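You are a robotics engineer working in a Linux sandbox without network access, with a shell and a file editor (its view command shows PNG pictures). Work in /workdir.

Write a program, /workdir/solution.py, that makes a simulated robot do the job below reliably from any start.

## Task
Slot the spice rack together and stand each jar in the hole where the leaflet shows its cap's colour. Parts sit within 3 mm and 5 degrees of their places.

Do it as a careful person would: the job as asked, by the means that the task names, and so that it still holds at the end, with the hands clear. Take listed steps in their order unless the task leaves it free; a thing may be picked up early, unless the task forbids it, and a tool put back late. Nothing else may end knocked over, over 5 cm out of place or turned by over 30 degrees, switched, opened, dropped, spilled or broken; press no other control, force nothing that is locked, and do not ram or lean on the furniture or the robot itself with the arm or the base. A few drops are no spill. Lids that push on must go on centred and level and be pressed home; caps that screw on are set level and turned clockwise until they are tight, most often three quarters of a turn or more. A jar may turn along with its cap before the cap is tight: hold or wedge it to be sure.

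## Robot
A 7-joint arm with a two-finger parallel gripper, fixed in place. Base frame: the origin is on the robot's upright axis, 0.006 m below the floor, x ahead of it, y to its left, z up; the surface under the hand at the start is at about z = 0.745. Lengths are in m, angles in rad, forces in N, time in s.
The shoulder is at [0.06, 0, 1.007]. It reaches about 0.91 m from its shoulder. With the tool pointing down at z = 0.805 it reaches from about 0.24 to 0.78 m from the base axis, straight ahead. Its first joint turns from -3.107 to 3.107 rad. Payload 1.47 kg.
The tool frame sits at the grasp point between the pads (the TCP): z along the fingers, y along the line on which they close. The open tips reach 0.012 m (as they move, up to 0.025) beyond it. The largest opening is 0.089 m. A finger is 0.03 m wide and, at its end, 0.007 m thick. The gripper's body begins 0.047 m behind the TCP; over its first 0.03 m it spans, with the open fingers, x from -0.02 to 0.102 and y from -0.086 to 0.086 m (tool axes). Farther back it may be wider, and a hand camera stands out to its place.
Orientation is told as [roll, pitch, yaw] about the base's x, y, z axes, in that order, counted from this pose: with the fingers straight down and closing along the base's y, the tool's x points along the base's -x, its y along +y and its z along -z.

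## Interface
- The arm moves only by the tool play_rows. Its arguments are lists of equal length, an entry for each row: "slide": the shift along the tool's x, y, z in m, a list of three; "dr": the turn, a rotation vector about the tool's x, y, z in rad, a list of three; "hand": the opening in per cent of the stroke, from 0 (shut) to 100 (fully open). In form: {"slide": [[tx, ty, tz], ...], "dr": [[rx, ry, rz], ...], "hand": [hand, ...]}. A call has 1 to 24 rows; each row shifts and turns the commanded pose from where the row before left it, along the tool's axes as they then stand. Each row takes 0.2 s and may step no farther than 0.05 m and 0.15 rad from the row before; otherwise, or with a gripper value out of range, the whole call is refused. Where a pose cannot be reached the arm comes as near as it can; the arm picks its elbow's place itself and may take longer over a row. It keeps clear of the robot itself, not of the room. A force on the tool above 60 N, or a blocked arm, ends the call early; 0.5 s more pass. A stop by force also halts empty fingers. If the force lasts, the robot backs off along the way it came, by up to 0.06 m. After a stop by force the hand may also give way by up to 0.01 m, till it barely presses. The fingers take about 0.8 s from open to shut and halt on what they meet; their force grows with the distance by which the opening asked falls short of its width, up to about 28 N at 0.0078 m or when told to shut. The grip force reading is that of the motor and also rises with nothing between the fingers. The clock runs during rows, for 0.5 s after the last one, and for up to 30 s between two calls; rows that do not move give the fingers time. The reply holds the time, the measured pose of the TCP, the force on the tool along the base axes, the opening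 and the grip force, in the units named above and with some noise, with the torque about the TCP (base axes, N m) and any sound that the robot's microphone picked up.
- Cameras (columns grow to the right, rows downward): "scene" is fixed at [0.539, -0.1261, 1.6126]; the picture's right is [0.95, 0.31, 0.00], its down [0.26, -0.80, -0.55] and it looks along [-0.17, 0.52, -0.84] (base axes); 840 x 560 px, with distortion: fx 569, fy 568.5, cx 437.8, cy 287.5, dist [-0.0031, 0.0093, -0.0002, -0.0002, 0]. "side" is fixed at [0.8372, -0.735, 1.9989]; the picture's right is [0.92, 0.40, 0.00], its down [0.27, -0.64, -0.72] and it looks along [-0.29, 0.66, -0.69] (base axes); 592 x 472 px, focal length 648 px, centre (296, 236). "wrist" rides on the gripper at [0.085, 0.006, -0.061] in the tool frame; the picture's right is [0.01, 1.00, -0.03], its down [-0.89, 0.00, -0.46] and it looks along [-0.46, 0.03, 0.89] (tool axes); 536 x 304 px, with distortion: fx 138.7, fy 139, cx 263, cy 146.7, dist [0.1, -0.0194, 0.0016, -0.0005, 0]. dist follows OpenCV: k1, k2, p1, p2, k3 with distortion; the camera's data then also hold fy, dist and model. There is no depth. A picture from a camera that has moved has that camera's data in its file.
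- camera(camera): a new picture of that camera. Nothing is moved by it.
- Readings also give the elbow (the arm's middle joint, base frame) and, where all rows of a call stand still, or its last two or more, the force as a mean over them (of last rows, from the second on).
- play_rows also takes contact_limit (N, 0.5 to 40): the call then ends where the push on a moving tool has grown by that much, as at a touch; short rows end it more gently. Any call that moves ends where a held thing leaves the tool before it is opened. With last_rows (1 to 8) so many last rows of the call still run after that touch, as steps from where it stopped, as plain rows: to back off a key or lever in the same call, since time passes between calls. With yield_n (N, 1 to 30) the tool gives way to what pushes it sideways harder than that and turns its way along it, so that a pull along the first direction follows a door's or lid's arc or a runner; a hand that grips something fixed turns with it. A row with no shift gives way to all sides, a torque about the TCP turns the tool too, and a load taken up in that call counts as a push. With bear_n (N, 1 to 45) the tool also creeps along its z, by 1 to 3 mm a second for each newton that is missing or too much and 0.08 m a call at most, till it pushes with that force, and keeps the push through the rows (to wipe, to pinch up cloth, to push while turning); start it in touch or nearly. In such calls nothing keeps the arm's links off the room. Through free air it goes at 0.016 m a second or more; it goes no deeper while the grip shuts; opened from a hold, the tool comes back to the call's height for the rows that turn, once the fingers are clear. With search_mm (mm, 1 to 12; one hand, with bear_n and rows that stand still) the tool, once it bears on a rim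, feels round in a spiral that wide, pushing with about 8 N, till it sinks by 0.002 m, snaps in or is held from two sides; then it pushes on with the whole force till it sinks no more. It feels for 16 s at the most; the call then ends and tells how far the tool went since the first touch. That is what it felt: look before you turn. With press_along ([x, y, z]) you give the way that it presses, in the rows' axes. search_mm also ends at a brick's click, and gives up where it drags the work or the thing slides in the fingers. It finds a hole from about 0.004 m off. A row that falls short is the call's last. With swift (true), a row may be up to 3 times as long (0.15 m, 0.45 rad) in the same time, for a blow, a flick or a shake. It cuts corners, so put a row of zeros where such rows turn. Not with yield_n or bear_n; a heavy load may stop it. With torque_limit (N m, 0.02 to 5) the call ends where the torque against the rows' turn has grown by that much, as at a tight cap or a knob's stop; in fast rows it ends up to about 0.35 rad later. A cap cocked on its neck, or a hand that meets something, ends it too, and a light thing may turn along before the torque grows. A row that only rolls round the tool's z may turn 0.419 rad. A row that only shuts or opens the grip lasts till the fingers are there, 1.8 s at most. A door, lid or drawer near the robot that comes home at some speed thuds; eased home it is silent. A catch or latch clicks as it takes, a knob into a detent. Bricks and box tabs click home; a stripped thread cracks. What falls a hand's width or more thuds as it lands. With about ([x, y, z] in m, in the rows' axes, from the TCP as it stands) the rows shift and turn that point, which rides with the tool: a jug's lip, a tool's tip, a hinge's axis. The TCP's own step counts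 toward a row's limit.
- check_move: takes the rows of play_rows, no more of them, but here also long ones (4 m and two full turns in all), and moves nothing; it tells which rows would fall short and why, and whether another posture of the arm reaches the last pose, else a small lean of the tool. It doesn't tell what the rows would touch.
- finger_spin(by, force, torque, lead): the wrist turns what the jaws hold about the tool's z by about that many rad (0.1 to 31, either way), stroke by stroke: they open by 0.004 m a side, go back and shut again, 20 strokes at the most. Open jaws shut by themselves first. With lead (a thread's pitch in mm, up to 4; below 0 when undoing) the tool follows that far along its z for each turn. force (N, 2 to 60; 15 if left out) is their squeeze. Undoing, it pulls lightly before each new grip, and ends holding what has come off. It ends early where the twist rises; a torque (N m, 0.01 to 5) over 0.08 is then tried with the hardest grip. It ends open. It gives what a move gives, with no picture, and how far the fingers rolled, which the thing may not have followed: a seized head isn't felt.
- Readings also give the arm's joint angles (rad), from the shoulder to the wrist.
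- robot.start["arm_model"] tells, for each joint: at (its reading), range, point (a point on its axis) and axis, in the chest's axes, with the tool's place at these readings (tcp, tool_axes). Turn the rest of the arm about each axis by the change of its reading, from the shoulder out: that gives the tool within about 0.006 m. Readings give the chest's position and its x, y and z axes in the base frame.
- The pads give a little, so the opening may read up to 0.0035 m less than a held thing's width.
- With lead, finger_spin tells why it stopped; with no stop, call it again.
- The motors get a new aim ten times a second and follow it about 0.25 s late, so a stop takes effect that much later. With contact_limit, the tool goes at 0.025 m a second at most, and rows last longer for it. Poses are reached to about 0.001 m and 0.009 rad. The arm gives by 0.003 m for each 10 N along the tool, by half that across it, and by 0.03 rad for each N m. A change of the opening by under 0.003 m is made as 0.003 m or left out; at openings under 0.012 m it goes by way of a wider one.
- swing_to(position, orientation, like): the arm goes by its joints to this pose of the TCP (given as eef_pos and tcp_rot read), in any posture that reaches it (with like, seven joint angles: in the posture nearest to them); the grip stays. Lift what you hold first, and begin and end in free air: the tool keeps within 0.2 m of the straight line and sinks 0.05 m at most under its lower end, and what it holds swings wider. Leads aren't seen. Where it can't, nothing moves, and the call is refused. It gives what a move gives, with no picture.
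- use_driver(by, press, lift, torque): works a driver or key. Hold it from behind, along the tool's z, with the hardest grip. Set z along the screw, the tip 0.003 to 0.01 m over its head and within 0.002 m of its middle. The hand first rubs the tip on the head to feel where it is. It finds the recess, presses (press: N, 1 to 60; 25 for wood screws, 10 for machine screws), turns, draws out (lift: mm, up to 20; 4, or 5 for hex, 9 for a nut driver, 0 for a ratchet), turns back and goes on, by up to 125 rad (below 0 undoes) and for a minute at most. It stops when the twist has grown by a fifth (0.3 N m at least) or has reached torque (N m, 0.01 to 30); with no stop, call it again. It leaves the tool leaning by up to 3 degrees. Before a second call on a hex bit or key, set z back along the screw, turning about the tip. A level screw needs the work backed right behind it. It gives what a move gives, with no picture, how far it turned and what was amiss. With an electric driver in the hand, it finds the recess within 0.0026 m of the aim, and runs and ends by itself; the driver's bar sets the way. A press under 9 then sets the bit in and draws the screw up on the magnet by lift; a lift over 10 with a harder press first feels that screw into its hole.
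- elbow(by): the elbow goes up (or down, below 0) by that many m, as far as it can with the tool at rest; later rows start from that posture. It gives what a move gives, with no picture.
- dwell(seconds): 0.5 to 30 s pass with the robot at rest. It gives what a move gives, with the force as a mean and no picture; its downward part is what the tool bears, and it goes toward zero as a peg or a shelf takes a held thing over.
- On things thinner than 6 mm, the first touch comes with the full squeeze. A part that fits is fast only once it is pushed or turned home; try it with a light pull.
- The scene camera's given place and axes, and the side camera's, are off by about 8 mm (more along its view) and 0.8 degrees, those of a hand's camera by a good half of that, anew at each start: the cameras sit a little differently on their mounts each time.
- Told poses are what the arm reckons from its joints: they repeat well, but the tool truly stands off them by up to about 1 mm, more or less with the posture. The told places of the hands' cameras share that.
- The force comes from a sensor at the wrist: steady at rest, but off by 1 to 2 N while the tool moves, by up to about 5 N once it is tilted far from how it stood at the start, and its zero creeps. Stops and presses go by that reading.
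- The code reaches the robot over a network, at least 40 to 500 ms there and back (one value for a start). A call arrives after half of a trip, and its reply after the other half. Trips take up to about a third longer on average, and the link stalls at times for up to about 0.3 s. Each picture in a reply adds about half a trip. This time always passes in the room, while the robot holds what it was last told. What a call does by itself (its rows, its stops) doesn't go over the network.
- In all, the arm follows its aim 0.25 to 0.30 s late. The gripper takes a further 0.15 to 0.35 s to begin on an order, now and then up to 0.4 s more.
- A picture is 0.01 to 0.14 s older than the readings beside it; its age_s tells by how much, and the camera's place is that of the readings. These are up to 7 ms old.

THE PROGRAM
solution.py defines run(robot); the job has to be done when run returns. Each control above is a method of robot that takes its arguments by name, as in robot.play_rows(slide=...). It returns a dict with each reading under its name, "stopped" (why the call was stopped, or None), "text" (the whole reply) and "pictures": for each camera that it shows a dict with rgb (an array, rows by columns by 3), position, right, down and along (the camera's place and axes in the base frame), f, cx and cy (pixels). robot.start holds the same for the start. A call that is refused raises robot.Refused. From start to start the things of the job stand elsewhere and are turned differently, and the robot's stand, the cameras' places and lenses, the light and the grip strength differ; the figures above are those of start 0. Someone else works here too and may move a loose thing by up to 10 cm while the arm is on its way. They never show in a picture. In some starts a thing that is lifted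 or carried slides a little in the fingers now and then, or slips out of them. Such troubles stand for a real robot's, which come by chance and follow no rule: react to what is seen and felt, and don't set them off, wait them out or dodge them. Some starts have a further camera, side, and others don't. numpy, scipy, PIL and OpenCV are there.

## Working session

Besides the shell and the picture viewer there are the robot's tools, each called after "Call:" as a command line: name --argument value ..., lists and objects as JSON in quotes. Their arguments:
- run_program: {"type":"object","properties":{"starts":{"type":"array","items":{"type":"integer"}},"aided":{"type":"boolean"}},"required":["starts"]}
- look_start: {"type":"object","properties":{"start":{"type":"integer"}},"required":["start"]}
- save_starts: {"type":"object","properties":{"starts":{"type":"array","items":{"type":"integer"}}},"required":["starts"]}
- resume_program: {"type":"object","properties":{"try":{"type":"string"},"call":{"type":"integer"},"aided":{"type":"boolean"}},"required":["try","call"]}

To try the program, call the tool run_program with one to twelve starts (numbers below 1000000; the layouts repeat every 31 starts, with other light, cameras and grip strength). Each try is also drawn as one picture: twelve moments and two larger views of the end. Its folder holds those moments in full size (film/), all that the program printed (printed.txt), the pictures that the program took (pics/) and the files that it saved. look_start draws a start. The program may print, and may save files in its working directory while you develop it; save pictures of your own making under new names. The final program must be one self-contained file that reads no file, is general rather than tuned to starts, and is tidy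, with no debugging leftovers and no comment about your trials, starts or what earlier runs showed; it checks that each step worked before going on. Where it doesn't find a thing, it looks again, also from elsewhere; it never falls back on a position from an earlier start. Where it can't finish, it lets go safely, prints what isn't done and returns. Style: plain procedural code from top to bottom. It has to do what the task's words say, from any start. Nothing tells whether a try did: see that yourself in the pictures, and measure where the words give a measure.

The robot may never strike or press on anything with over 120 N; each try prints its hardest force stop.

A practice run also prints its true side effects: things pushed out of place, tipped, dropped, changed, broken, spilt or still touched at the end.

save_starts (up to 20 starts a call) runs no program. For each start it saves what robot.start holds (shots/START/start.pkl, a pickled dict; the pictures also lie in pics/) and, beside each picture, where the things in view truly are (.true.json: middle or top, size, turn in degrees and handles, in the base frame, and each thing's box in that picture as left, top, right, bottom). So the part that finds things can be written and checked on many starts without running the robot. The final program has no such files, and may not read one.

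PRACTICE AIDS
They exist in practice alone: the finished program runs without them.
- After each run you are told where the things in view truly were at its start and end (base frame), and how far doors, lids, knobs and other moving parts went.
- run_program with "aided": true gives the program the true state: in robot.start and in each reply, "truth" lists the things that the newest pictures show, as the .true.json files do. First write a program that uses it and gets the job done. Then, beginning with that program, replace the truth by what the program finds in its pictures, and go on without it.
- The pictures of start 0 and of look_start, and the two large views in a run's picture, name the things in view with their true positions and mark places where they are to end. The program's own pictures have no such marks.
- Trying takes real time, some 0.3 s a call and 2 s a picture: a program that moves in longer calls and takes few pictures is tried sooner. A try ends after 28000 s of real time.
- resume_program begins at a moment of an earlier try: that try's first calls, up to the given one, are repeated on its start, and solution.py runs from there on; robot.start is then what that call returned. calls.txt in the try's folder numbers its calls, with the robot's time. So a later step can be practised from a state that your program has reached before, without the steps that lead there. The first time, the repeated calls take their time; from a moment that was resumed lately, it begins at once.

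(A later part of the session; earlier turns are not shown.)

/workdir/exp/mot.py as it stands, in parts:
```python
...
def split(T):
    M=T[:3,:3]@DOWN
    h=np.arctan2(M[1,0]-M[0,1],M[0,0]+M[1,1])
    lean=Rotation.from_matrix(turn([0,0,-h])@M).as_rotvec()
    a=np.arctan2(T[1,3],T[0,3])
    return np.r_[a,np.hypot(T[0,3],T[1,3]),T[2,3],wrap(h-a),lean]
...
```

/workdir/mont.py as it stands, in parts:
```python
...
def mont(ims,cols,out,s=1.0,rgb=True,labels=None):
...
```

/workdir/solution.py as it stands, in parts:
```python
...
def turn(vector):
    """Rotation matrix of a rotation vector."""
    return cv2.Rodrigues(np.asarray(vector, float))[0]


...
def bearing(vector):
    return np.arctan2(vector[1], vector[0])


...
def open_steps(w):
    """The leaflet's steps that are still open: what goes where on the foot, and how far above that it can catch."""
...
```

Call:
run_program --starts '[221,222,223,224,225,227,228,230,240,244,246,247]'

```text
start 221: the program ran to its end; ended at 823 s after 426 calls; force stops 0; side effects: none; picture: runs/054_start221/film.png
truly, at the start (base frame, m): spice rack foot middle [0.51, 0.034, 0.742], turned -81.0 degrees; stepped side middle [0.359, 0.236, 0.793], turned 94.0 degrees; jar holder middle [0.423, 0.377, 0.752], turned -175.0 degrees; stepped side middle [0.504, 0.245, 0.793], turned 94.0 degrees; jar holder middle [0.428, 0.299, 0.752], turned -169.0 degrees; riser board middle [0.414, 0.049, 0.771], turned 98.0 degrees; step shelf middle [0.334, 0.044, 0.752], turned -88.0 degrees; garlic jar middle [0.344, -0.167, 0.782], turned -74.0 degrees; chilli jar middle [0.323, -0.278, 0.774], turned -141.0 degrees; cumin jar middle [0.447, -0.291, 0.774], turned 6.0 degrees; pepper jar middle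 [0.624, -0.29, 0.774], turned 119.0 degrees; ginger jar middle [0.444, -0.154, 0.782], turned -85.0 degrees; paprika jar middle [0.678, -0.03, 0.774], turned 144.0 degrees; basil jar middle [0.569, -0.171, 0.782], turned -45.0 degrees; turmeric jar middle [0.589, -0.216, 0.782], turned -108.0 degrees; sumac jar middle [0.481, -0.225, 0.782], turned -21.0 degrees
truly, at the end (base frame, m): spice rack foot middle [0.512, 0.036, 0.742], turned -81.0 degrees; stepped side middle [0.493, 0.152, 0.791], turned -81.0 degrees; jar holder middle [0.478, 0.031, 0.781], turned -81.0 degrees; stepped side middle [0.531, -0.081, 0.791], turned -81.0 degrees; jar holder middle [0.547, 0.041, 0.831], turned 99.0 degrees; riser board middle [0.527, 0.039, 0.769], turned -81.0 degrees; step shelf middle [0.547, 0.041, 0.802], turned 99.0 degrees; garlic jar middle [0.533, 0.127, 0.846], turned 31.0 degrees; chilli jar middle [0.54, 0.083, 0.846], turned 179.0 degrees; cumin jar middle [0.548, 0.04, 0.846], turned -18.0 degrees; pepper jar middle [0.553, -0.001, 0.846], turned 62.0 degrees; ginger jar middle [0.56, -0.045, 0.846], turned -142.0 degrees; paprika jar middle [0.465, 0.117, 0.792], turned -176.0 degrees; basil jar middle [0.47, 0.073, 0.792], turned 71.0 degrees; turmeric jar middle [0.478, 0.031, 0.792], turned -21.0 degrees; sumac jar middle [0.485, -0.012, 0.792], turned -47.0 degrees
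The rack is built and each jar stands in its hole.

start 222: the program ran to its end; ended at 892 s after 398 calls; force stops 0; side effects: none; picture: runs/054_start222/film.png
truly, at the start (base frame, m): spice rack foot middle [0.514, 0.203, 0.749], turned -98.0 degrees; stepped side middle [0.371, 0.418, 0.799], turned 93.0 degrees; jar holder middle [0.442, 0.481, 0.759], turned -175.0 degrees; stepped side middle [0.513, 0.424, 0.799], turned 93.0 degrees; jar holder middle [0.449, -0.015, 0.759], turned 175.0 degrees; riser board middle [0.45, -0.081, 0.778], turned 3.0 degrees; step shelf middle [0.439, 0.557, 0.759], turned 1.0 degrees; salt jar middle [0.365, 0.185, 0.789], turned 107.0 degrees; chilli jar middle [0.324, 0.24, 0.789], turned 156.0 degrees; cumin jar middle [0.716, -0.01, 0.781], turned -149.0 degrees; pepper jar middle [0.637, 0.003, 0.781], turned 47.0 degrees; ginger jar middle [0.37, 0.123, 0.789], turned -21.0 degrees; paprika jar middle [0.649, 0.256, 0.781], turned 46.0 degrees; sumac jar middle [0.286, 0.033, 0.781], turned 163.0 degrees; basil jar middle [0.275, -0.103, 0.781], turned 173.0 degrees; garlic jar middle [0.383, 0.243, 0.789], turned 45.0 degrees
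truly, at the end (base frame, m): spice rack foot middle [0.518, 0.204, 0.749], turned -98.0 degrees; stepped side middle [0.502, 0.089, 0.797], turned -98.0 degrees; jar holder middle [0.484, 0.209, 0.787], turned -98.0 degrees; stepped side middle [0.534, 0.32, 0.797], turned -98.0 degrees; jar holder middle [0.553, 0.2, 0.837], turned -98.0 degrees; riser board middle [0.532, 0.202, 0.776], turned 82.0 degrees; step shelf middle [0.552, 0.2, 0.808], turned -98.0 degrees; salt jar middle [0.564, 0.286, 0.852], turned 98.0 degrees; chilli jar middle [0.559, 0.243, 0.852], turned -156.0 degrees; cumin jar middle [0.553, 0.201, 0.852], turned -63.0 degrees; pepper jar middle [0.548, 0.158, 0.852], turned 130.0 degrees; ginger jar middle [0.541, 0.115, 0.852], turned 42.0 degrees; paprika jar middle [0.497, 0.294, 0.798], turned 48.0 degrees; sumac jar middle [0.491, 0.252, 0.798], turned 110.0 degrees; basil jar middle [0.485, 0.21, 0.798], turned 156.0 degrees; garlic jar middle [0.479, 0.166, 0.798], turned 67.0 degrees
The rack is built and each jar stands in its hole.

start 223: the program ran to its end; ended at 829 s after 436 calls; force stops 0; side effects: none; picture: runs/054_start223/film.png
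truly, at the start (base frame, m): spice rack foot middle [0.371, 0.527, 0.752], turned -49.0 degrees; stepped side middle [0.138, 0.53, 0.801], turned 134.0 degrees; jar holder middle [0.513, 0.301, 0.761], turned -133.0 degrees; stepped side middle [0.238, 0.628, 0.801], turned 134.0 degrees; jar holder middle [0.15, 0.62, 0.761], turned 44.0 degrees; riser board middle [0.463, 0.347, 0.779], turned -132.0 degrees; step shelf middle [0.095, 0.678, 0.761], turned 43.0 degrees; basil jar middle [0.328, 0.226, 0.761], turned -44.0 degrees; chilli jar middle [0.407, 0.159, 0.783], turned -98.0 degrees; cumin jar middle [0.579, 0.499, 0.783], turned 90.0 degrees; sumac jar middle [0.223, 0.388, 0.79], turned 71.0 degrees; ginger jar middle [0.282, 0.428, 0.79], turned -17.0 degrees; paprika jar middle [0.689, 0.41, 0.783], turned -88.0 degrees; garlic jar middle [0.173, 0.436, 0.79], turned -149.0 degrees; salt jar middle [0.246, 0.474, 0.79], turned -19.0 degrees; turmeric jar middle [0.362, 0.318, 0.79], turned -13.0 degrees
truly, at the end (base frame, m): spice rack foot middle [0.373, 0.531, 0.752], turned -49.0 degrees; stepped side middle [0.447, 0.445, 0.799], turned -50.0 degrees; jar holder middle [0.399, 0.554, 0.837], turned -49.0 degrees; stepped side middle [0.299, 0.618, 0.799], turned -49.0 degrees; jar holder middle [0.347, 0.51, 0.789], turned 131.0 degrees; riser board middle [0.384, 0.541, 0.777], turned -50.0 degrees; step shelf middle [0.399, 0.554, 0.809], turned 131.0 degrees; basil jar middle [0.343, 0.618, 0.852], turned 64.0 degrees; chilli jar middle [0.372, 0.585, 0.852], turned 11.0 degrees; cumin jar middle [0.4, 0.554, 0.852], turned 179.0 degrees; sumac jar middle [0.427, 0.523, 0.852], turned 136.0 degrees; ginger jar middle [0.454, 0.49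, 0.852], turned 27.0 degrees; paprika jar middle [0.293, 0.574, 0.8], turned -61.0 degrees; garlic jar middle [0.32, 0.543, 0.8], turned -113.0 degrees; salt jar middle [0.348, 0.511, 0.8], turned 17.0 degrees; turmeric jar middle [0.375, 0.479, 0.8], turned 46.0 degrees
The rack is built and each jar stands in its hole.

start 224: the program ran to its end; ended at 840 s after 416 calls; force stops 0; side effects: none; picture: runs/054_start224/film.png
truly, at the start (base frame, m): spice rack foot middle [0.262, 0.476, 0.752], turned -33.0 degrees; stepped side middle [-0.011, 0.481, 0.802], turned 138.0 degrees; jar holder middle [-0.055, 0.623, 0.761], turned -131.0 degrees; stepped side middle [0.101, 0.591, 0.802], turned 141.0 degrees; jar holder middle [0.005, 0.572, 0.761], turned -134.0 degrees; riser board middle [0.203, 0.365, 0.78], turned 137.0 degrees; step shelf middle [0.16, 0.32, 0.761], turned -45.0 degrees; sumac jar middle [0.482, 0.401, 0.792], turned -114.0 degrees; chilli jar middle [0.274, 0.139, 0.784], turned -169.0 degrees; cumin jar middle [0.369, 0.576, 0.784], turned -162.0 degrees; garlic jar middle [0.345, 0.244, 0.792], turned -147.0 degrees; ginger jar middle [0.371, 0.3, 0.792], turned 155.0 degrees; paprika jar middle [0.593, 0.497, 0.784], turned -31.0 degrees; salt jar middle [0.422, 0.362, 0.792], turned 113.0 degrees; pepper jar middle [0.439, 0.256, 0.792], turned -71.0 degrees; basil jar middle [0.333, 0.113, 0.784], turned -49.0 degrees
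truly, at the end (base frame, m): spice rack foot middle [0.263, 0.48, 0.752], turned -34.0 degrees; stepped side middle [0.36, 0.415, 0.8], turned -34.0 degrees; jar holder middle [0.244, 0.452, 0.79], turned -34.0 degrees; stepped side middle [0.166, 0.546, 0.8], turned -34.0 degrees; jar holder middle [0.283, 0.509, 0.84], turned -34.0 degrees; riser board middle [0.271, 0.493, 0.778], turned 146.0 degrees; step shelf middle [0.282, 0.51, 0.811], turned -34.0 degrees; sumac jar middle [0.211, 0.556, 0.855], turned -33.0 degrees; chilli jar middle [0.246, 0.533, 0.855], turned -41.0 degrees; cumin jar middle [0.283, 0.51, 0.855], turned -71.0 degrees; garlic jar middle [0.32, 0.485, 0.855], turned -36.0 degrees; ginger jar middle [0.355, 0.461, 0.855], turned 86.0 degrees; paprika jar middle [0.173, 0.5, 0.801], turned -6.0 degrees; salt jar middle [0.209, 0.475, 0.801], turned -174.0 degrees; pepper jar middle [0.244, 0.452, 0.801], turned 10.0 degrees; basil jar middle [0.28, 0.428, 0.801], turned 50.0 degrees
The rack is built and each jar stands in its hole.

start 225: the program ran to its end; ended at 811 s after 398 calls; force stops 0; side effects: none; picture: runs/054_start225/film.png
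truly, at the start (base frame, m): spice rack foot middle [0.392, 0.448, 0.745], turned -56.0 degrees; stepped side middle [0.145, 0.489, 0.8], turned 129.0 degrees; jar holder middle [0.112, 0.655, 0.755], turned -135.0 degrees; stepped side middle [0.266, 0.587, 0.8], turned 129.0 degrees; jar holder middle [0.169, 0.591, 0.755], turned -134.0 degrees; riser board middle [0.307, 0.367, 0.776], turned 127.0 degrees; step shelf middle [0.246, 0.322, 0.755], turned 128.0 degrees; basil jar middle [0.397, 0.08, 0.787], turned 69.0 degrees; chilli jar middle [0.441, 0.243, 0.787], turned 15.0 degrees; cumin jar middle [0.635, 0.347, 0.78], turned 89.0 degrees; sumac jar middle [0.454, 0.127, 0.787], turned -162.0 degrees; ginger jar middle [0.531, 0.316, 0.787], turned -94.0 degrees; paprika jar middle [0.593, 0.177, 0.78], turned -71.0 degrees; garlic jar middle [0.35, 0.157, 0.787], turned -24.0 degrees; salt jar middle [0.482, 0.287, 0.787], turned 151.0 degrees; turmeric jar middle [0.488, 0.193, 0.787], turned -38.0 degrees
truly, at the end (base frame, m): spice rack foot middle [0.393, 0.45, 0.745], turned -56.0 degrees; stepped side middle [0.465, 0.346, 0.797], turned -56.0 degrees; jar holder middle [0.362, 0.429, 0.787], turned 124.0 degrees; stepped side middle [0.322, 0.555, 0.797], turned -56.0 degrees; jar holder middle [0.424, 0.471, 0.841], turned -56.0 degrees; riser board middle [0.407, 0.46, 0.774], turned 124.0 degrees; step shelf middle [0.424, 0.471, 0.809], turned 124.0 degrees; basil jar middle [0.372, 0.549, 0.857], turned 113.0 degrees; chilli jar middle [0.398, 0.51, 0.857], turned 43.0 degrees; cumin jar middle [0.424, 0.471, 0.857], turned 170.0 degrees; sumac jar middle [0.45, 0.433, 0.857], turned -61.0 degrees; ginger jar middle [0.476, 0.395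, 0.857], turned 29.0 degrees; paprika jar middle [0.309, 0.507, 0.799], turned 81.0 degrees; garlic jar middle [0.337, 0.468, 0.799], turned 73.0 degrees; salt jar middle [0.362, 0.429, 0.799], turned -142.0 degrees; turmeric jar middle [0.388, 0.391, 0.799], turned 37.0 degrees
The rack is built and each jar stands in its hole.

start 227: the program ran to its end; ended at 1031 s after 474 calls; force stops 0; side effects: none; picture: runs/054_start227/film.png
truly, at the start (base frame, m): spice rack foot middle [0.414, 0.425, 0.758], turned -50.0 degrees; stepped side middle [0.163, 0.45, 0.811], turned 133.0 degrees; jar holder middle [0.262, 0.281, 0.768], turned 132.0 degrees; stepped side middle [0.273, 0.553, 0.811], turned 133.0 degrees; jar holder middle [0.175, 0.544, 0.768], turned -139.0 degrees; riser board middle [0.324, 0.331, 0.788], turned 128.0 degrees; step shelf middle [0.115, 0.611, 0.768], turned -138.0 degrees; sumac jar middle [0.705, 0.29, 0.768], turned -57.0 degrees; chilli jar middle [0.512, 0.053, 0.792], turned 82.0 degrees; cumin jar middle [0.492, 0.541, 0.792], turned 96.0 degrees; garlic jar middle [0.476, 0.136, 0.799], turned 35.0 degrees; ginger jar middle [0.496, 0.245, 0.799], turned 162.0 degrees; paprika jar middle [0.754, 0.416, 0.792], turned -144.0 degrees; salt jar middle [0.515, 0.173, 0.799], turned 12.0 degrees; pepper jar middle [0.558, 0.48, 0.792], turned 96.0 degrees; basil jar middle [0.603, 0.143, 0.792], turned -113.0 degrees
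truly, at the end (base frame, m): spice rack foot middle [0.414, 0.425, 0.758], turned -50.0 degrees; stepped side middle [0.493, 0.33, 0.809], turned -50.0 degrees; jar holder middle [0.442, 0.448, 0.851], turned 130.0 degrees; stepped side middle [0.336, 0.519, 0.809], turned -50.0 degrees; jar holder middle [0.386, 0.401, 0.799], turned -50.0 degrees; riser board middle [0.426, 0.435, 0.786], turned 130.0 degrees; step shelf middle [0.442, 0.448, 0.821], turned -50.0 degrees; sumac jar middle [0.386, 0.517, 0.867], turned -9.0 degrees; chilli jar middle [0.414, 0.482, 0.867], turned -167.0 degrees; cumin jar middle [0.443, 0.448, 0.867], turned -178.0 degrees; garlic jar middle [0.471, 0.413, 0.867], turned 132.0 degrees; ginger jar middle [0.5, 0.378, 0.867], turned 87.0 degrees; paprika jar middle [0.327, 0.471, 0.81], turned -65.0 degrees; salt jar middle [0.357, 0.436, 0.81], turned 154.0 degrees; pepper jar middle [0.386, 0.401, 0.81], turned 73.0 degrees; basil jar middle [0.415, 0.366, 0.81], turned 38.0 degrees
Setback: the riser has slipped out of the fingers.
Setback: the red jar has slipped out of the fingers.
The rack is built and each jar stands in its hole.

start 228: the program ran to its end; ended at 992 s after 475 calls; force stops 0; side effects: none; picture: runs/054_start228/film.png
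truly, at the start (base frame, m): spice rack foot middle [0.348, 0.422, 0.744], turned -43.0 degrees; stepped side middle [0.116, 0.43, 0.797], turned 137.0 degrees; jar holder middle [0.242, 0.248, 0.754], turned 148.0 degrees; stepped side middle [0.218, 0.54, 0.797], turned 137.0 degrees; jar holder middle [0.122, 0.527, 0.754], turned 43.0 degrees; riser board middle [0.286, 0.304, 0.774], turned 143.0 degrees; step shelf middle [0.065, 0.581, 0.754], turned -141.0 degrees; basil jar middle [0.519, 0.31, 0.785], turned 18.0 degrees; chilli jar middle [0.481, 0.051, 0.778], turned 139.0 degrees; cumin jar middle [0.398, 0.55, 0.778], turned 31.0 degrees; salt jar middle [0.409, 0.109, 0.785], turned -139.0 degrees; ginger jar middle [0.46, 0.151, 0.785], turned 175.0 degrees; paprika jar middle [0.623, 0.236, 0.778], turned 89.0 degrees; turmeric jar middle [0.446, 0.223, 0.785], turned 52.0 degrees; sumac jar middle [0.559, 0.481, 0.778], turned -174.0 degrees; garlic jar middle [0.51, 0.21, 0.785], turned 81.0 degrees
truly, at the end (base frame, m): spice rack foot middle [0.348, 0.424, 0.744], turned -43.0 degrees; stepped side middle [0.437, 0.341, 0.795], turned -43.0 degrees; jar holder middle [0.373, 0.451, 0.836], turned -43.0 degrees; stepped side middle [0.259, 0.507, 0.795], turned -43.0 degrees; jar holder middle [0.324, 0.398, 0.784], turned 137.0 degrees; riser board middle [0.359, 0.435, 0.772], turned -43.0 degrees; step shelf middle [0.372, 0.451, 0.806], turned 137.0 degrees; basil jar middle [0.306, 0.512, 0.852], turned 96.0 degrees; chilli jar middle [0.339, 0.481, 0.852], turned -94.0 degrees; cumin jar middle [0.373, 0.451, 0.852], turned 118.0 degrees; salt jar middle [0.407, 0.42, 0.852], turned -26.0 degrees; ginger jar middle [0.438, 0.388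, 0.852], turned 113.0 degrees; paprika jar middle [0.257, 0.46, 0.796], turned -107.0 degrees; turmeric jar middle [0.29, 0.428, 0.796], turned 134.0 degrees; sumac jar middle [0.324, 0.399, 0.796], turned -109.0 degrees; garlic jar middle [0.356, 0.369, 0.796], turned 45.0 degrees
Setback: the holder has slipped out of the fingers.
Setback: the teal jar has slipped out of the fingers.
The rack is built and each jar stands in its hole.

start 230: the program ran to its end; ended at 853 s after 415 calls; force stops 0; side effects: none; picture: runs/054_start230/film.png
truly, at the start (base frame, m): spice rack foot middle [0.455, 0.429, 0.758], turned -47.0 degrees; stepped side middle [0.218, 0.463, 0.811], turned 137.0 degrees; jar holder middle [0.286, 0.273, 0.768], turned -43.0 degrees; stepped side middle [0.321, 0.572, 0.811], turned 137.0 degrees; jar holder middle [0.227, 0.56, 0.768], turned -131.0 degrees; riser board middle [0.338, 0.322, 0.788], turned 131.0 degrees; step shelf middle [0.168, 0.617, 0.768], turned 52.0 degrees; pepper jar middle [0.819, 0.387, 0.792], turned -126.0 degrees; chilli jar middle [0.392, 0.116, 0.792], turned 133.0 degrees; cumin jar middle [0.526, 0.232, 0.8], turned -8.0 degrees; turmeric jar middle [0.435, 0.162, 0.8], turned -157.0 degrees; ginger jar middle [0.502, 0.083, 0.8], turned 155.0 degrees; paprika jar middle [0.593, 0.197, 0.8], turned -82.0 degrees; garlic jar middle [0.53, 0.163, 0.8], turned -77.0 degrees; salt jar middle [0.642, 0.248, 0.8], turned 143.0 degrees; basil jar middle [0.594, 0.463, 0.792], turned -32.0 degrees
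truly, at the end (base frame, m): spice rack foot middle [0.459, 0.432, 0.758], turned -47.0 degrees; stepped side middle [0.543, 0.342, 0.809], turned -47.0 degrees; jar holder middle [0.486, 0.457, 0.851], turned 133.0 degrees; stepped side middle [0.376, 0.522, 0.809], turned -47.0 degrees; jar holder middle [0.433, 0.408, 0.798], turned -47.0 degrees; riser board middle [0.471, 0.443, 0.786], turned 133.0 degrees; step shelf middle [0.486, 0.457, 0.821], turned 133.0 degrees; pepper jar middle [0.425, 0.522, 0.866], turned -107.0 degrees; chilli jar middle [0.456, 0.49, 0.866], turned -107.0 degrees; cumin jar middle [0.487, 0.457, 0.866], turned 83.0 degrees; turmeric jar middle [0.517, 0.424, 0.866], turned 134.0 degrees; ginger jar middle [0.547, 0.391, 0.866], turned 101.0 degrees; paprika jar middle [0.371, 0.475, 0.81], turned 82.0 degrees; garlic jar middle [0.402, 0.442, 0.81], turned 4.0 degrees; salt jar middle [0.433, 0.409, 0.81], turned -173.0 degrees; basil jar middle [0.464, 0.375, 0.81], turned -108.0 degrees
The rack is built and each jar stands in its hole.

start 240: the program ran to its end; ended at 855 s after 424 calls; force stops 0; side effects: none; picture: runs/054_start240/film.png
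truly, at the start (base frame, m): spice rack foot middle [0.527, 0.122, 0.751], turned -87.0 degrees; stepped side middle [0.334, 0.324, 0.806], turned 90.0 degrees; jar holder middle [0.415, 0.476, 0.762], turned 3.0 degrees; stepped side middle [0.492, 0.325, 0.806], turned 90.0 degrees; jar holder middle [0.414, 0.389, 0.762], turned -179.0 degrees; riser board middle [0.496, -0.062, 0.782], turned 179.0 degrees; step shelf middle [0.492, -0.134, 0.762], turned -180.0 degrees; basil jar middle [0.333, 0.127, 0.794], turned 127.0 degrees; chilli jar middle [0.371, -0.211, 0.786], turned -115.0 degrees; cumin jar middle [0.388, 0.117, 0.794], turned 124.0 degrees; garlic jar middle [0.396, 0.009, 0.794], turned -91.0 degrees; ginger jar middle [0.335, 0.046, 0.794], turned 94.0 degrees; paprika jar middle [0.694, 0.149, 0.786], turned -7.0 degrees; turmeric jar middle [0.381, 0.219, 0.794], turned 7.0 degrees; salt jar middle [0.335, 0.185, 0.794], turned -6.0 degrees; sumac jar middle [0.298, -0.09, 0.786], turned 10.0 degrees
truly, at the end (base frame, m): spice rack foot middle [0.529, 0.121, 0.751], turned -87.0 degrees; stepped side middle [0.536, -0.008, 0.804], turned -87.0 degrees; jar holder middle [0.491, 0.119, 0.793], turned 93.0 degrees; stepped side middle [0.521, 0.25, 0.804], turned -87.0 degrees; jar holder middle [0.567, 0.123, 0.848], turned -87.0 degrees; riser board middle [0.545, 0.122, 0.78], turned -87.0 degrees; step shelf middle [0.566, 0.124, 0.816], turned -87.0 degrees; basil jar middle [0.561, 0.217, 0.864], turned -164.0 degrees; chilli jar middle [0.564, 0.17, 0.864], turned 0.0 degrees; cumin jar middle [0.568, 0.122, 0.864], turned -173.0 degrees; garlic jar middle [0.569, 0.075, 0.864], turned -7.0 degrees; ginger jar middle [0.572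, 0.027, 0.864], turned 17.0 degrees; paprika jar middle [0.486, 0.215, 0.805], turned 114.0 degrees; turmeric jar middle [0.489, 0.167, 0.805], turned 42.0 degrees; salt jar middle [0.49, 0.119, 0.805], turned 17.0 degrees; sumac jar middle [0.494, 0.071, 0.805], turned -28.0 degrees
Setback: the arm did not get where it was sent (out of reach).
Setback: the blue jar has slipped out of the fingers.
The rack is built and each jar stands in its hole.

start 244: the program ran to its end; ended at 962 s after 427 calls; force stops 0; side effects: none; picture: runs/054_start244/film.png
truly, at the start (base frame, m): spice rack foot middle [0.488, 0.502, 0.749], turned -50.0 degrees; stepped side middle [0.282, 0.545, 0.798], turned 134.0 degrees; jar holder middle [0.237, 0.692, 0.759], turned -143.0 degrees; stepped side middle [0.383, 0.643, 0.798], turned 134.0 degrees; jar holder middle [0.37, 0.363, 0.759], turned 128.0 degrees; riser board middle [0.399, 0.406, 0.777], turned 123.0 degrees; step shelf middle [0.289, 0.631, 0.759], turned 42.0 degrees; basil jar middle [0.523, 0.204, 0.788], turned -56.0 degrees; chilli jar middle [0.691, 0.37, 0.788], turned 8.0 degrees; cumin jar middle [0.711, 0.508, 0.781], turned 131.0 degrees; sumac jar middle [0.704, 0.211, 0.781], turned 117.0 degrees; ginger jar middle [0.652, 0.278, 0.788], turned -125.0 degrees; paprika jar middle [0.589, 0.144, 0.788], turned 148.0 degrees; garlic jar middle [0.536, 0.237, 0.788], turned 30.0 degrees; salt jar middle [0.599, 0.282, 0.788], turned -18.0 degrees; turmeric jar middle [0.6, 0.194, 0.788], turned -60.0 degrees
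truly, at the end (base frame, m): spice rack foot middle [0.488, 0.502, 0.749], turned -51.0 degrees; stepped side middle [0.561, 0.414, 0.797], turned -51.0 degrees; jar holder middle [0.463, 0.481, 0.787], turned 130.0 degrees; stepped side middle [0.416, 0.591, 0.797], turned -50.0 degrees; jar holder middle [0.515, 0.524, 0.835], turned 130.0 degrees; riser board middle [0.5, 0.512, 0.775], turned 129.0 degrees; step shelf middle [0.515, 0.524, 0.807], turned -50.0 degrees; basil jar middle [0.46, 0.589, 0.85], turned -77.0 degrees; chilli jar middle [0.488, 0.556, 0.85], turned 113.0 degrees; cumin jar middle [0.516, 0.523, 0.85], turned -132.0 degrees; sumac jar middle [0.543, 0.492, 0.85], turned -128.0 degrees; ginger jar middle [0.57, 0.459, 0.85], turned 159.0 degrees; paprika jar middle [0.409, 0.547, 0.798], turned 163.0 degrees; garlic jar middle [0.436, 0.512, 0.798], turned 105.0 degrees; salt jar middle [0.463, 0.481, 0.798], turned 55.0 degrees; turmeric jar middle [0.49, 0.447, 0.798], turned 25.0 degrees
The rack is built and each jar stands in its hole.

start 246: the program ran to its end; ended at 821 s after 410 calls; force stops 0; side effects: none; picture: runs/054_start246/film.png
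truly, at the start (base frame, m): spice rack foot middle [0.406, 0.43, 0.747], turned -54.0 degrees; stepped side middle [0.206, 0.514, 0.797], turned 138.0 degrees; jar holder middle [0.251, 0.307, 0.756], turned -64.0 degrees; stepped side middle [0.303, 0.62, 0.797], turned 138.0 degrees; jar holder middle [0.208, 0.605, 0.756], turned -134.0 degrees; riser board middle [0.31, 0.345, 0.775], turned 126.0 degrees; step shelf middle [0.149, 0.657, 0.756], turned -138.0 degrees; pepper jar middle [0.763, 0.42, 0.779], turned -74.0 degrees; chilli jar middle [0.53, 0.291, 0.787], turned -80.0 degrees; cumin jar middle [0.423, 0.652, 0.779], turned 49.0 degrees; turmeric jar middle [0.47, 0.202, 0.787], turned 32.0 degrees; ginger jar middle [0.451, 0.13, 0.787], turned -121.0 degrees; paprika jar middle [0.587, 0.417, 0.779], turned 159.0 degrees; garlic jar middle [0.429, 0.082, 0.787], turned -180.0 degrees; salt jar middle [0.504, 0.167, 0.787], turned 136.0 degrees; basil jar middle [0.334, 0.157, 0.779], turned 132.0 degrees
truly, at the end (base frame, m): spice rack foot middle [0.408, 0.433, 0.747], turned -54.0 degrees; stepped side middle [0.476, 0.339, 0.795], turned -54.0 degrees; jar holder middle [0.436, 0.453, 0.835], turned -54.0 degrees; stepped side middle [0.339, 0.528, 0.795], turned -54.0 degrees; jar holder middle [0.38, 0.414, 0.785], turned -54.0 degrees; riser board middle [0.42, 0.442, 0.773], turned 126.0 degrees; step shelf middle [0.435, 0.453, 0.806], turned -54.0 degrees; pepper jar middle [0.384, 0.523, 0.849], turned -99.0 degrees; chilli jar middle [0.411, 0.488, 0.849], turned 45.0 degrees; cumin jar middle [0.435, 0.454, 0.849], turned 121.0 degrees; turmeric jar middle [0.462, 0.419, 0.849], turned -174.0 degrees; ginger jar middle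 [0.487, 0.383, 0.849], turned -40.0 degrees; paprika jar middle [0.33, 0.484, 0.796], turned -175.0 degrees; garlic jar middle [0.355, 0.449, 0.796], turned -98.0 degrees; salt jar middle [0.381, 0.414, 0.796], turned -143.0 degrees; basil jar middle [0.405, 0.38, 0.796], turned -157.0 degrees
The rack is built and each jar stands in its hole.

start 247: the program ran to its end; ended at 850 s after 466 calls; force stops 0; side effects: none; picture: runs/054_start247/film.png
truly, at the start (base frame, m): spice rack foot middle [0.391, 0.573, 0.752], turned -34.0 degrees; stepped side middle [0.184, 0.569, 0.803], turned 147.0 degrees; jar holder middle [0.281, 0.394, 0.762], turned 140.0 degrees; stepped side middle [0.263, 0.69, 0.803], turned 147.0 degrees; jar holder middle [0.172, 0.66, 0.762], turned -127.0 degrees; riser board middle [0.315, 0.448, 0.781], turned 145.0 degrees; step shelf middle [0.104, 0.703, 0.762], turned 59.0 degrees; salt jar middle [0.507, 0.357, 0.792], turned 54.0 degrees; chilli jar middle [0.497, 0.189, 0.792], turned 80.0 degrees; cumin jar middle [0.458, 0.314, 0.792], turned 78.0 degrees; pepper jar middle [0.533, 0.646, 0.784], turned -102.0 degrees; ginger jar middle [0.556, 0.326, 0.792], turned 35.0 degrees; paprika jar middle [0.698, 0.358, 0.784], turned 36.0 degrees; sumac jar middle [0.544, 0.451, 0.792], turned 78.0 degrees; basil jar middle [0.68, 0.54, 0.784], turned -52.0 degrees; garlic jar middle [0.521, 0.275, 0.792], turned 150.0 degrees
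truly, at the end (base frame, m): spice rack foot middle [0.387, 0.567, 0.752], turned -33.0 degrees; stepped side middle [0.486, 0.503, 0.801], turned -33.0 degrees; jar holder middle [0.406, 0.596, 0.841], turned -33.0 degrees; stepped side middle [0.288, 0.632, 0.801], turned -33.0 degrees; jar holder middle [0.368, 0.538, 0.791], turned 147.0 degrees; riser board middle [0.395, 0.58, 0.779], turned 147.0 degrees; step shelf middle [0.407, 0.597, 0.812], turned 147.0 degrees; salt jar middle [0.333, 0.644, 0.856], turned -144.0 degrees; chilli jar middle [0.368, 0.62, 0.856], turned -157.0 degrees; cumin jar middle [0.406, 0.597, 0.856], turned 14.0 degrees; pepper jar middle [0.441, 0.573, 0.856], turned -25.0 degrees; ginger jar middle [0.478, 0.548, 0.856], turned -29.0 degrees; paprika jar middle [0.294, 0.585, 0.802], turned 74.0 degrees; sumac jar middle [0.331, 0.563, 0.802], turned 154.0 degrees; basil jar middle [0.368, 0.538, 0.802], turned 55.0 degrees; garlic jar middle [0.404, 0.514, 0.802], turned 122.0 degrees
The rack is built and each jar stands in its hole.
```

```bash
cd /workdir; ls runs/054_start221 runs/054_start221/film; ls runs/054_start221/pics | tail -12; cat > t_end.py <<'EOF'
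import numpy as np
# foot, side, holder, side, holder, riser, shelf, nine jars: true end places in mm, from the reply
D={221:"512 36 742 493 152 791 478 31 781 531 -81 791 547 41 831 527 39 769 547 41 802 533 127 846 540 83 846 548 40 846 553 -1 846 560 -45 846 465 117 792 470 73 792 478 31 792 485 -12 792",
222:"518 204 749 502 89 797 484 209 787 534 320 797 553 200 837 532 202 776 552 200 808 564 286 852 559 243 852 553 201 852 548 158 852 541 115 852 497 294 798 491 252 798 485 210 798 479 166 798",
223:"373 531 752 447 445 799 399 554 837 299 618 799 347 510 789 384 541 777 399 554 809 343 618 852 372 585 852 400 554 852 427 523 852 454 490 852 293 574 800 320 543 800 348 511 800 375 479 800",
224:"263 480 752 360 415 800 244 452 790 166 546 800 283 509 840 271 493 778 282 510 811 211 556 855 246 533 855 283 510 855 320 485 855 355 461 855 173 500 801 209 475 801 244 452 801 280 428 801",
225:"393 450 745 465 346 797 362 429 787 322 555 797 424 471 841 407 460 774 424 471 809 372 549 857 398 510 857 424 471 857 450 433 857 476 395 857 309 507 799 337 468 799 362 429 799 388 391 799",
227:"414 425 758 493 330 809 442 448 851 336 519 809 386 401 799 426 435 786 442 448 821 386 517 867 414 482 867 443 448 867 471 413 867 500 378 867 327 471 810 357 436 810 386 401 810 415 366 810",
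228:"348 424 744 437 341 795 373 451 836 259 507 795 324 398 784 359 435 772 372 451 806 306 512 852 339 481 852 373 451 852 407 420 852 438 388 852 257 460 796 290 428 796 324 399 796 356 369 796",
230:"459 432 758 543 342 809 486 457 851 376 522 809 433 408 798 471 443 786 486 457 821 425 522 866 456 490 866 487 457 866 517 424 866 547 391 866 371 475 810 402 442 810 433 409 810 464 375 810",
240:"529 121 751 536 -8 804 491 119 793 521 250 804 567 123 848 545 122 780 566 124 816 561 217 864 564 170 864 568 122 864 569 75 864 572 27 864 486 215 805 489 167 805 490 119 805 494 71 805",
244:"488 502 749 561 414 797 463 481 787 416 591 797 515 524 835 500 512 775 515 524 807 460 589 850 488 556 850 516 523 850 543 492 850 570 459 850 409 547 798 436 512 798 463 481 798 490 447 798",
246:"408 433 747 476 339 795 436 453 835 339 528 795 380 414 785 420 442 773 435 453 806 384 523 849 411 488 849 435 454 849 462 419 849 487 383 849 330 484 796 355 449 796 381 414 796 405 380 796",
247:"387 567 752 486 503 801 406 596 841 288 632 801 368 538 791 395 580 779 407 597 812 333 644 856 368 620 856 406 597 856 441 573 856 478 548 856 294 585 802 331 563 802 368 538 802 404 514 802"}
import solution as S
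H=np.array([np.zeros(3)]+[h[:3,3] for _,h,_ in S.open_steps(dict(foot=dict(pose=np.eye(4)),middle=np.ones(3),order=list(S.CAPS),things=[]))])[:16]
for k,t in D.items():
    P=np.array(t.split(),float).reshape(-1,3);P-=P[0]
    a,b=sorted((1,3),key=lambda i:P[i,1]);f,g=sorted((2,4),key=lambda i:P[i,2])
    P=P[[0,a,b,5,6,f,g]+list(range(7,16))]
    d=P[1]-P[2];s=np.linalg.norm(d)/2/S.SIDE_X
    e=np.linalg.norm(P@S.turn(S.bearing(d)*S.UP)-s*H,axis=1)
    print(k,'scale %.3f boards worst %.1f mm, jars worst %.1f mm'%(s,e[:7].max(),e[7:].max()))
EOF
python3 t_end.py; rm -rf __pycache__; cat mont.py
```

```text
runs/054_start221:
calls.txt
film
film.png
pics
printed.txt
solution.py

runs/054_start221/film:
00_0s.png
01_200s.png
02_308s.png
03_413s.png
04_519s.png
05_586s.png
06_617s.png
07_664s.png
08_723s.png
09_764s.png
10_777s.png
11_823s.png
431_scene.json
431_scene.png
433_wrist.json
433_wrist.png
435_wrist.json
435_wrist.png
436_scene.json
436_scene.png
438_wrist.json
438_wrist.png
441_wrist.json
441_wrist.png
221 scale 0.969 boards worst 0.9 mm, jars worst 2.3 mm
222 scale 0.957 boards worst 1.2 mm, jars worst 2.3 mm
223 scale 0.934 boards worst 1.7 mm, jars worst 2.5 mm
224 scale 0.961 boards worst 1.5 mm, jars worst 2.0 mm
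225 scale 1.039 boards worst 1.0 mm, jars worst 1.3 mm
227 scale 1.008 boards worst 1.1 mm, jars worst 2.4 mm
228 scale 0.999 boards worst 1.0 mm, jars worst 2.0 mm
230 scale 1.008 boards worst 1.0 mm, jars worst 1.7 mm
240 scale 1.060 boards worst 1.4 mm, jars worst 1.8 mm
244 scale 0.939 boards worst 1.2 mm, jars worst 2.6 mm
246 scale 0.958 boards worst 1.3 mm, jars worst 2.2 mm
247 scale 0.970 boards worst 1.3 mm, jars worst 1.7 mm
import cv2,numpy as np
def mont(ims,cols,out,s=1.0,rgb=True,labels=None):
    ims=[cv2.resize(np.ascontiguousarray(i),None,fx=s,fy=s,interpolation=cv2.INTER_CUBIC if s>=1 else cv2.INTER_AREA) for i in ims]
    h=max(i.shape[0] for i in ims);w=max(i.shape[1] for i in ims)
    rows=(len(ims)+cols-1)//cols
    M=np.zeros((rows*h,cols*w,3),np.uint8)
    for k,i in enumerate(ims):
        if i.ndim==2:i=np.dstack([i]*3)
        i=np.ascontiguousarray(np.clip(i,0,255).astype(np.uint8))
        cv2.putText(i,str(k if labels is None else labels[k]),(3,14),0,0.5,(255,255,0),1)
        M[k//cols*h:k//cols*h+i.shape[0],k%cols*w:k%cols*w+i.shape[1]]=i
    cv2.imwrite(out,M[:,:,::-1] if rgb else M)
```

```bash
cd /workdir && cat runs/054_start221/pics/436_scene.json; cat > t_endpic.py <<'EOF'
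import glob,json,cv2,numpy as np
from mont import mont
F={221:(512,36,-81),222:(518,204,-98),223:(373,531,-49),224:(263,480,-34),225:(393,450,-56),227:(414,425,-50),228:(348,424,-43),230:(459,432,-47),240:(529,121,-87),244:(488,502,-51),246:(408,433,-54),247:(387,567,-33)}
ims=[]
for k,(x,y,a) in F.items():
    f=sorted(glob.glob(f'runs/054_start{k}/pics/*wrist.png'))[-3]
    im=cv2.imread(f)[...,::-1];ims.append(cv2.resize(im[:230,130:400],None,fx=1.9,fy=1.9,interpolation=cv2.INTER_CUBIC))
mont(ims[:6],3,'v/end_a.png',labels=list(F)[:6]);mont(ims[6:],3,'v/end_b.png',labels=list(F)[6:])
mont([cv2.imread(sorted(glob.glob(f'runs/054_start{k}/film/*.png'))[-1])[...,::-1] for k in F],3,'v/end_c.png',s=0.75,labels=list(F))
EOF
python3 t_endpic.py
```

```text
{"position": [0.0961, -0.8112, 1.709], "right": [0.8952, -0.4457, 0.0], "down": [-0.3122, -0.6269, -0.7138], "along": [0.3182, 0.639, -0.7004], "f": 739.8, "cx": 422.8, "cy": 282.7, "fy": 743.4, "dist": [0.0048, -0.0118, -0.0025, 0.0002, 0], "model": "radial", "age_s": 0.066}
```

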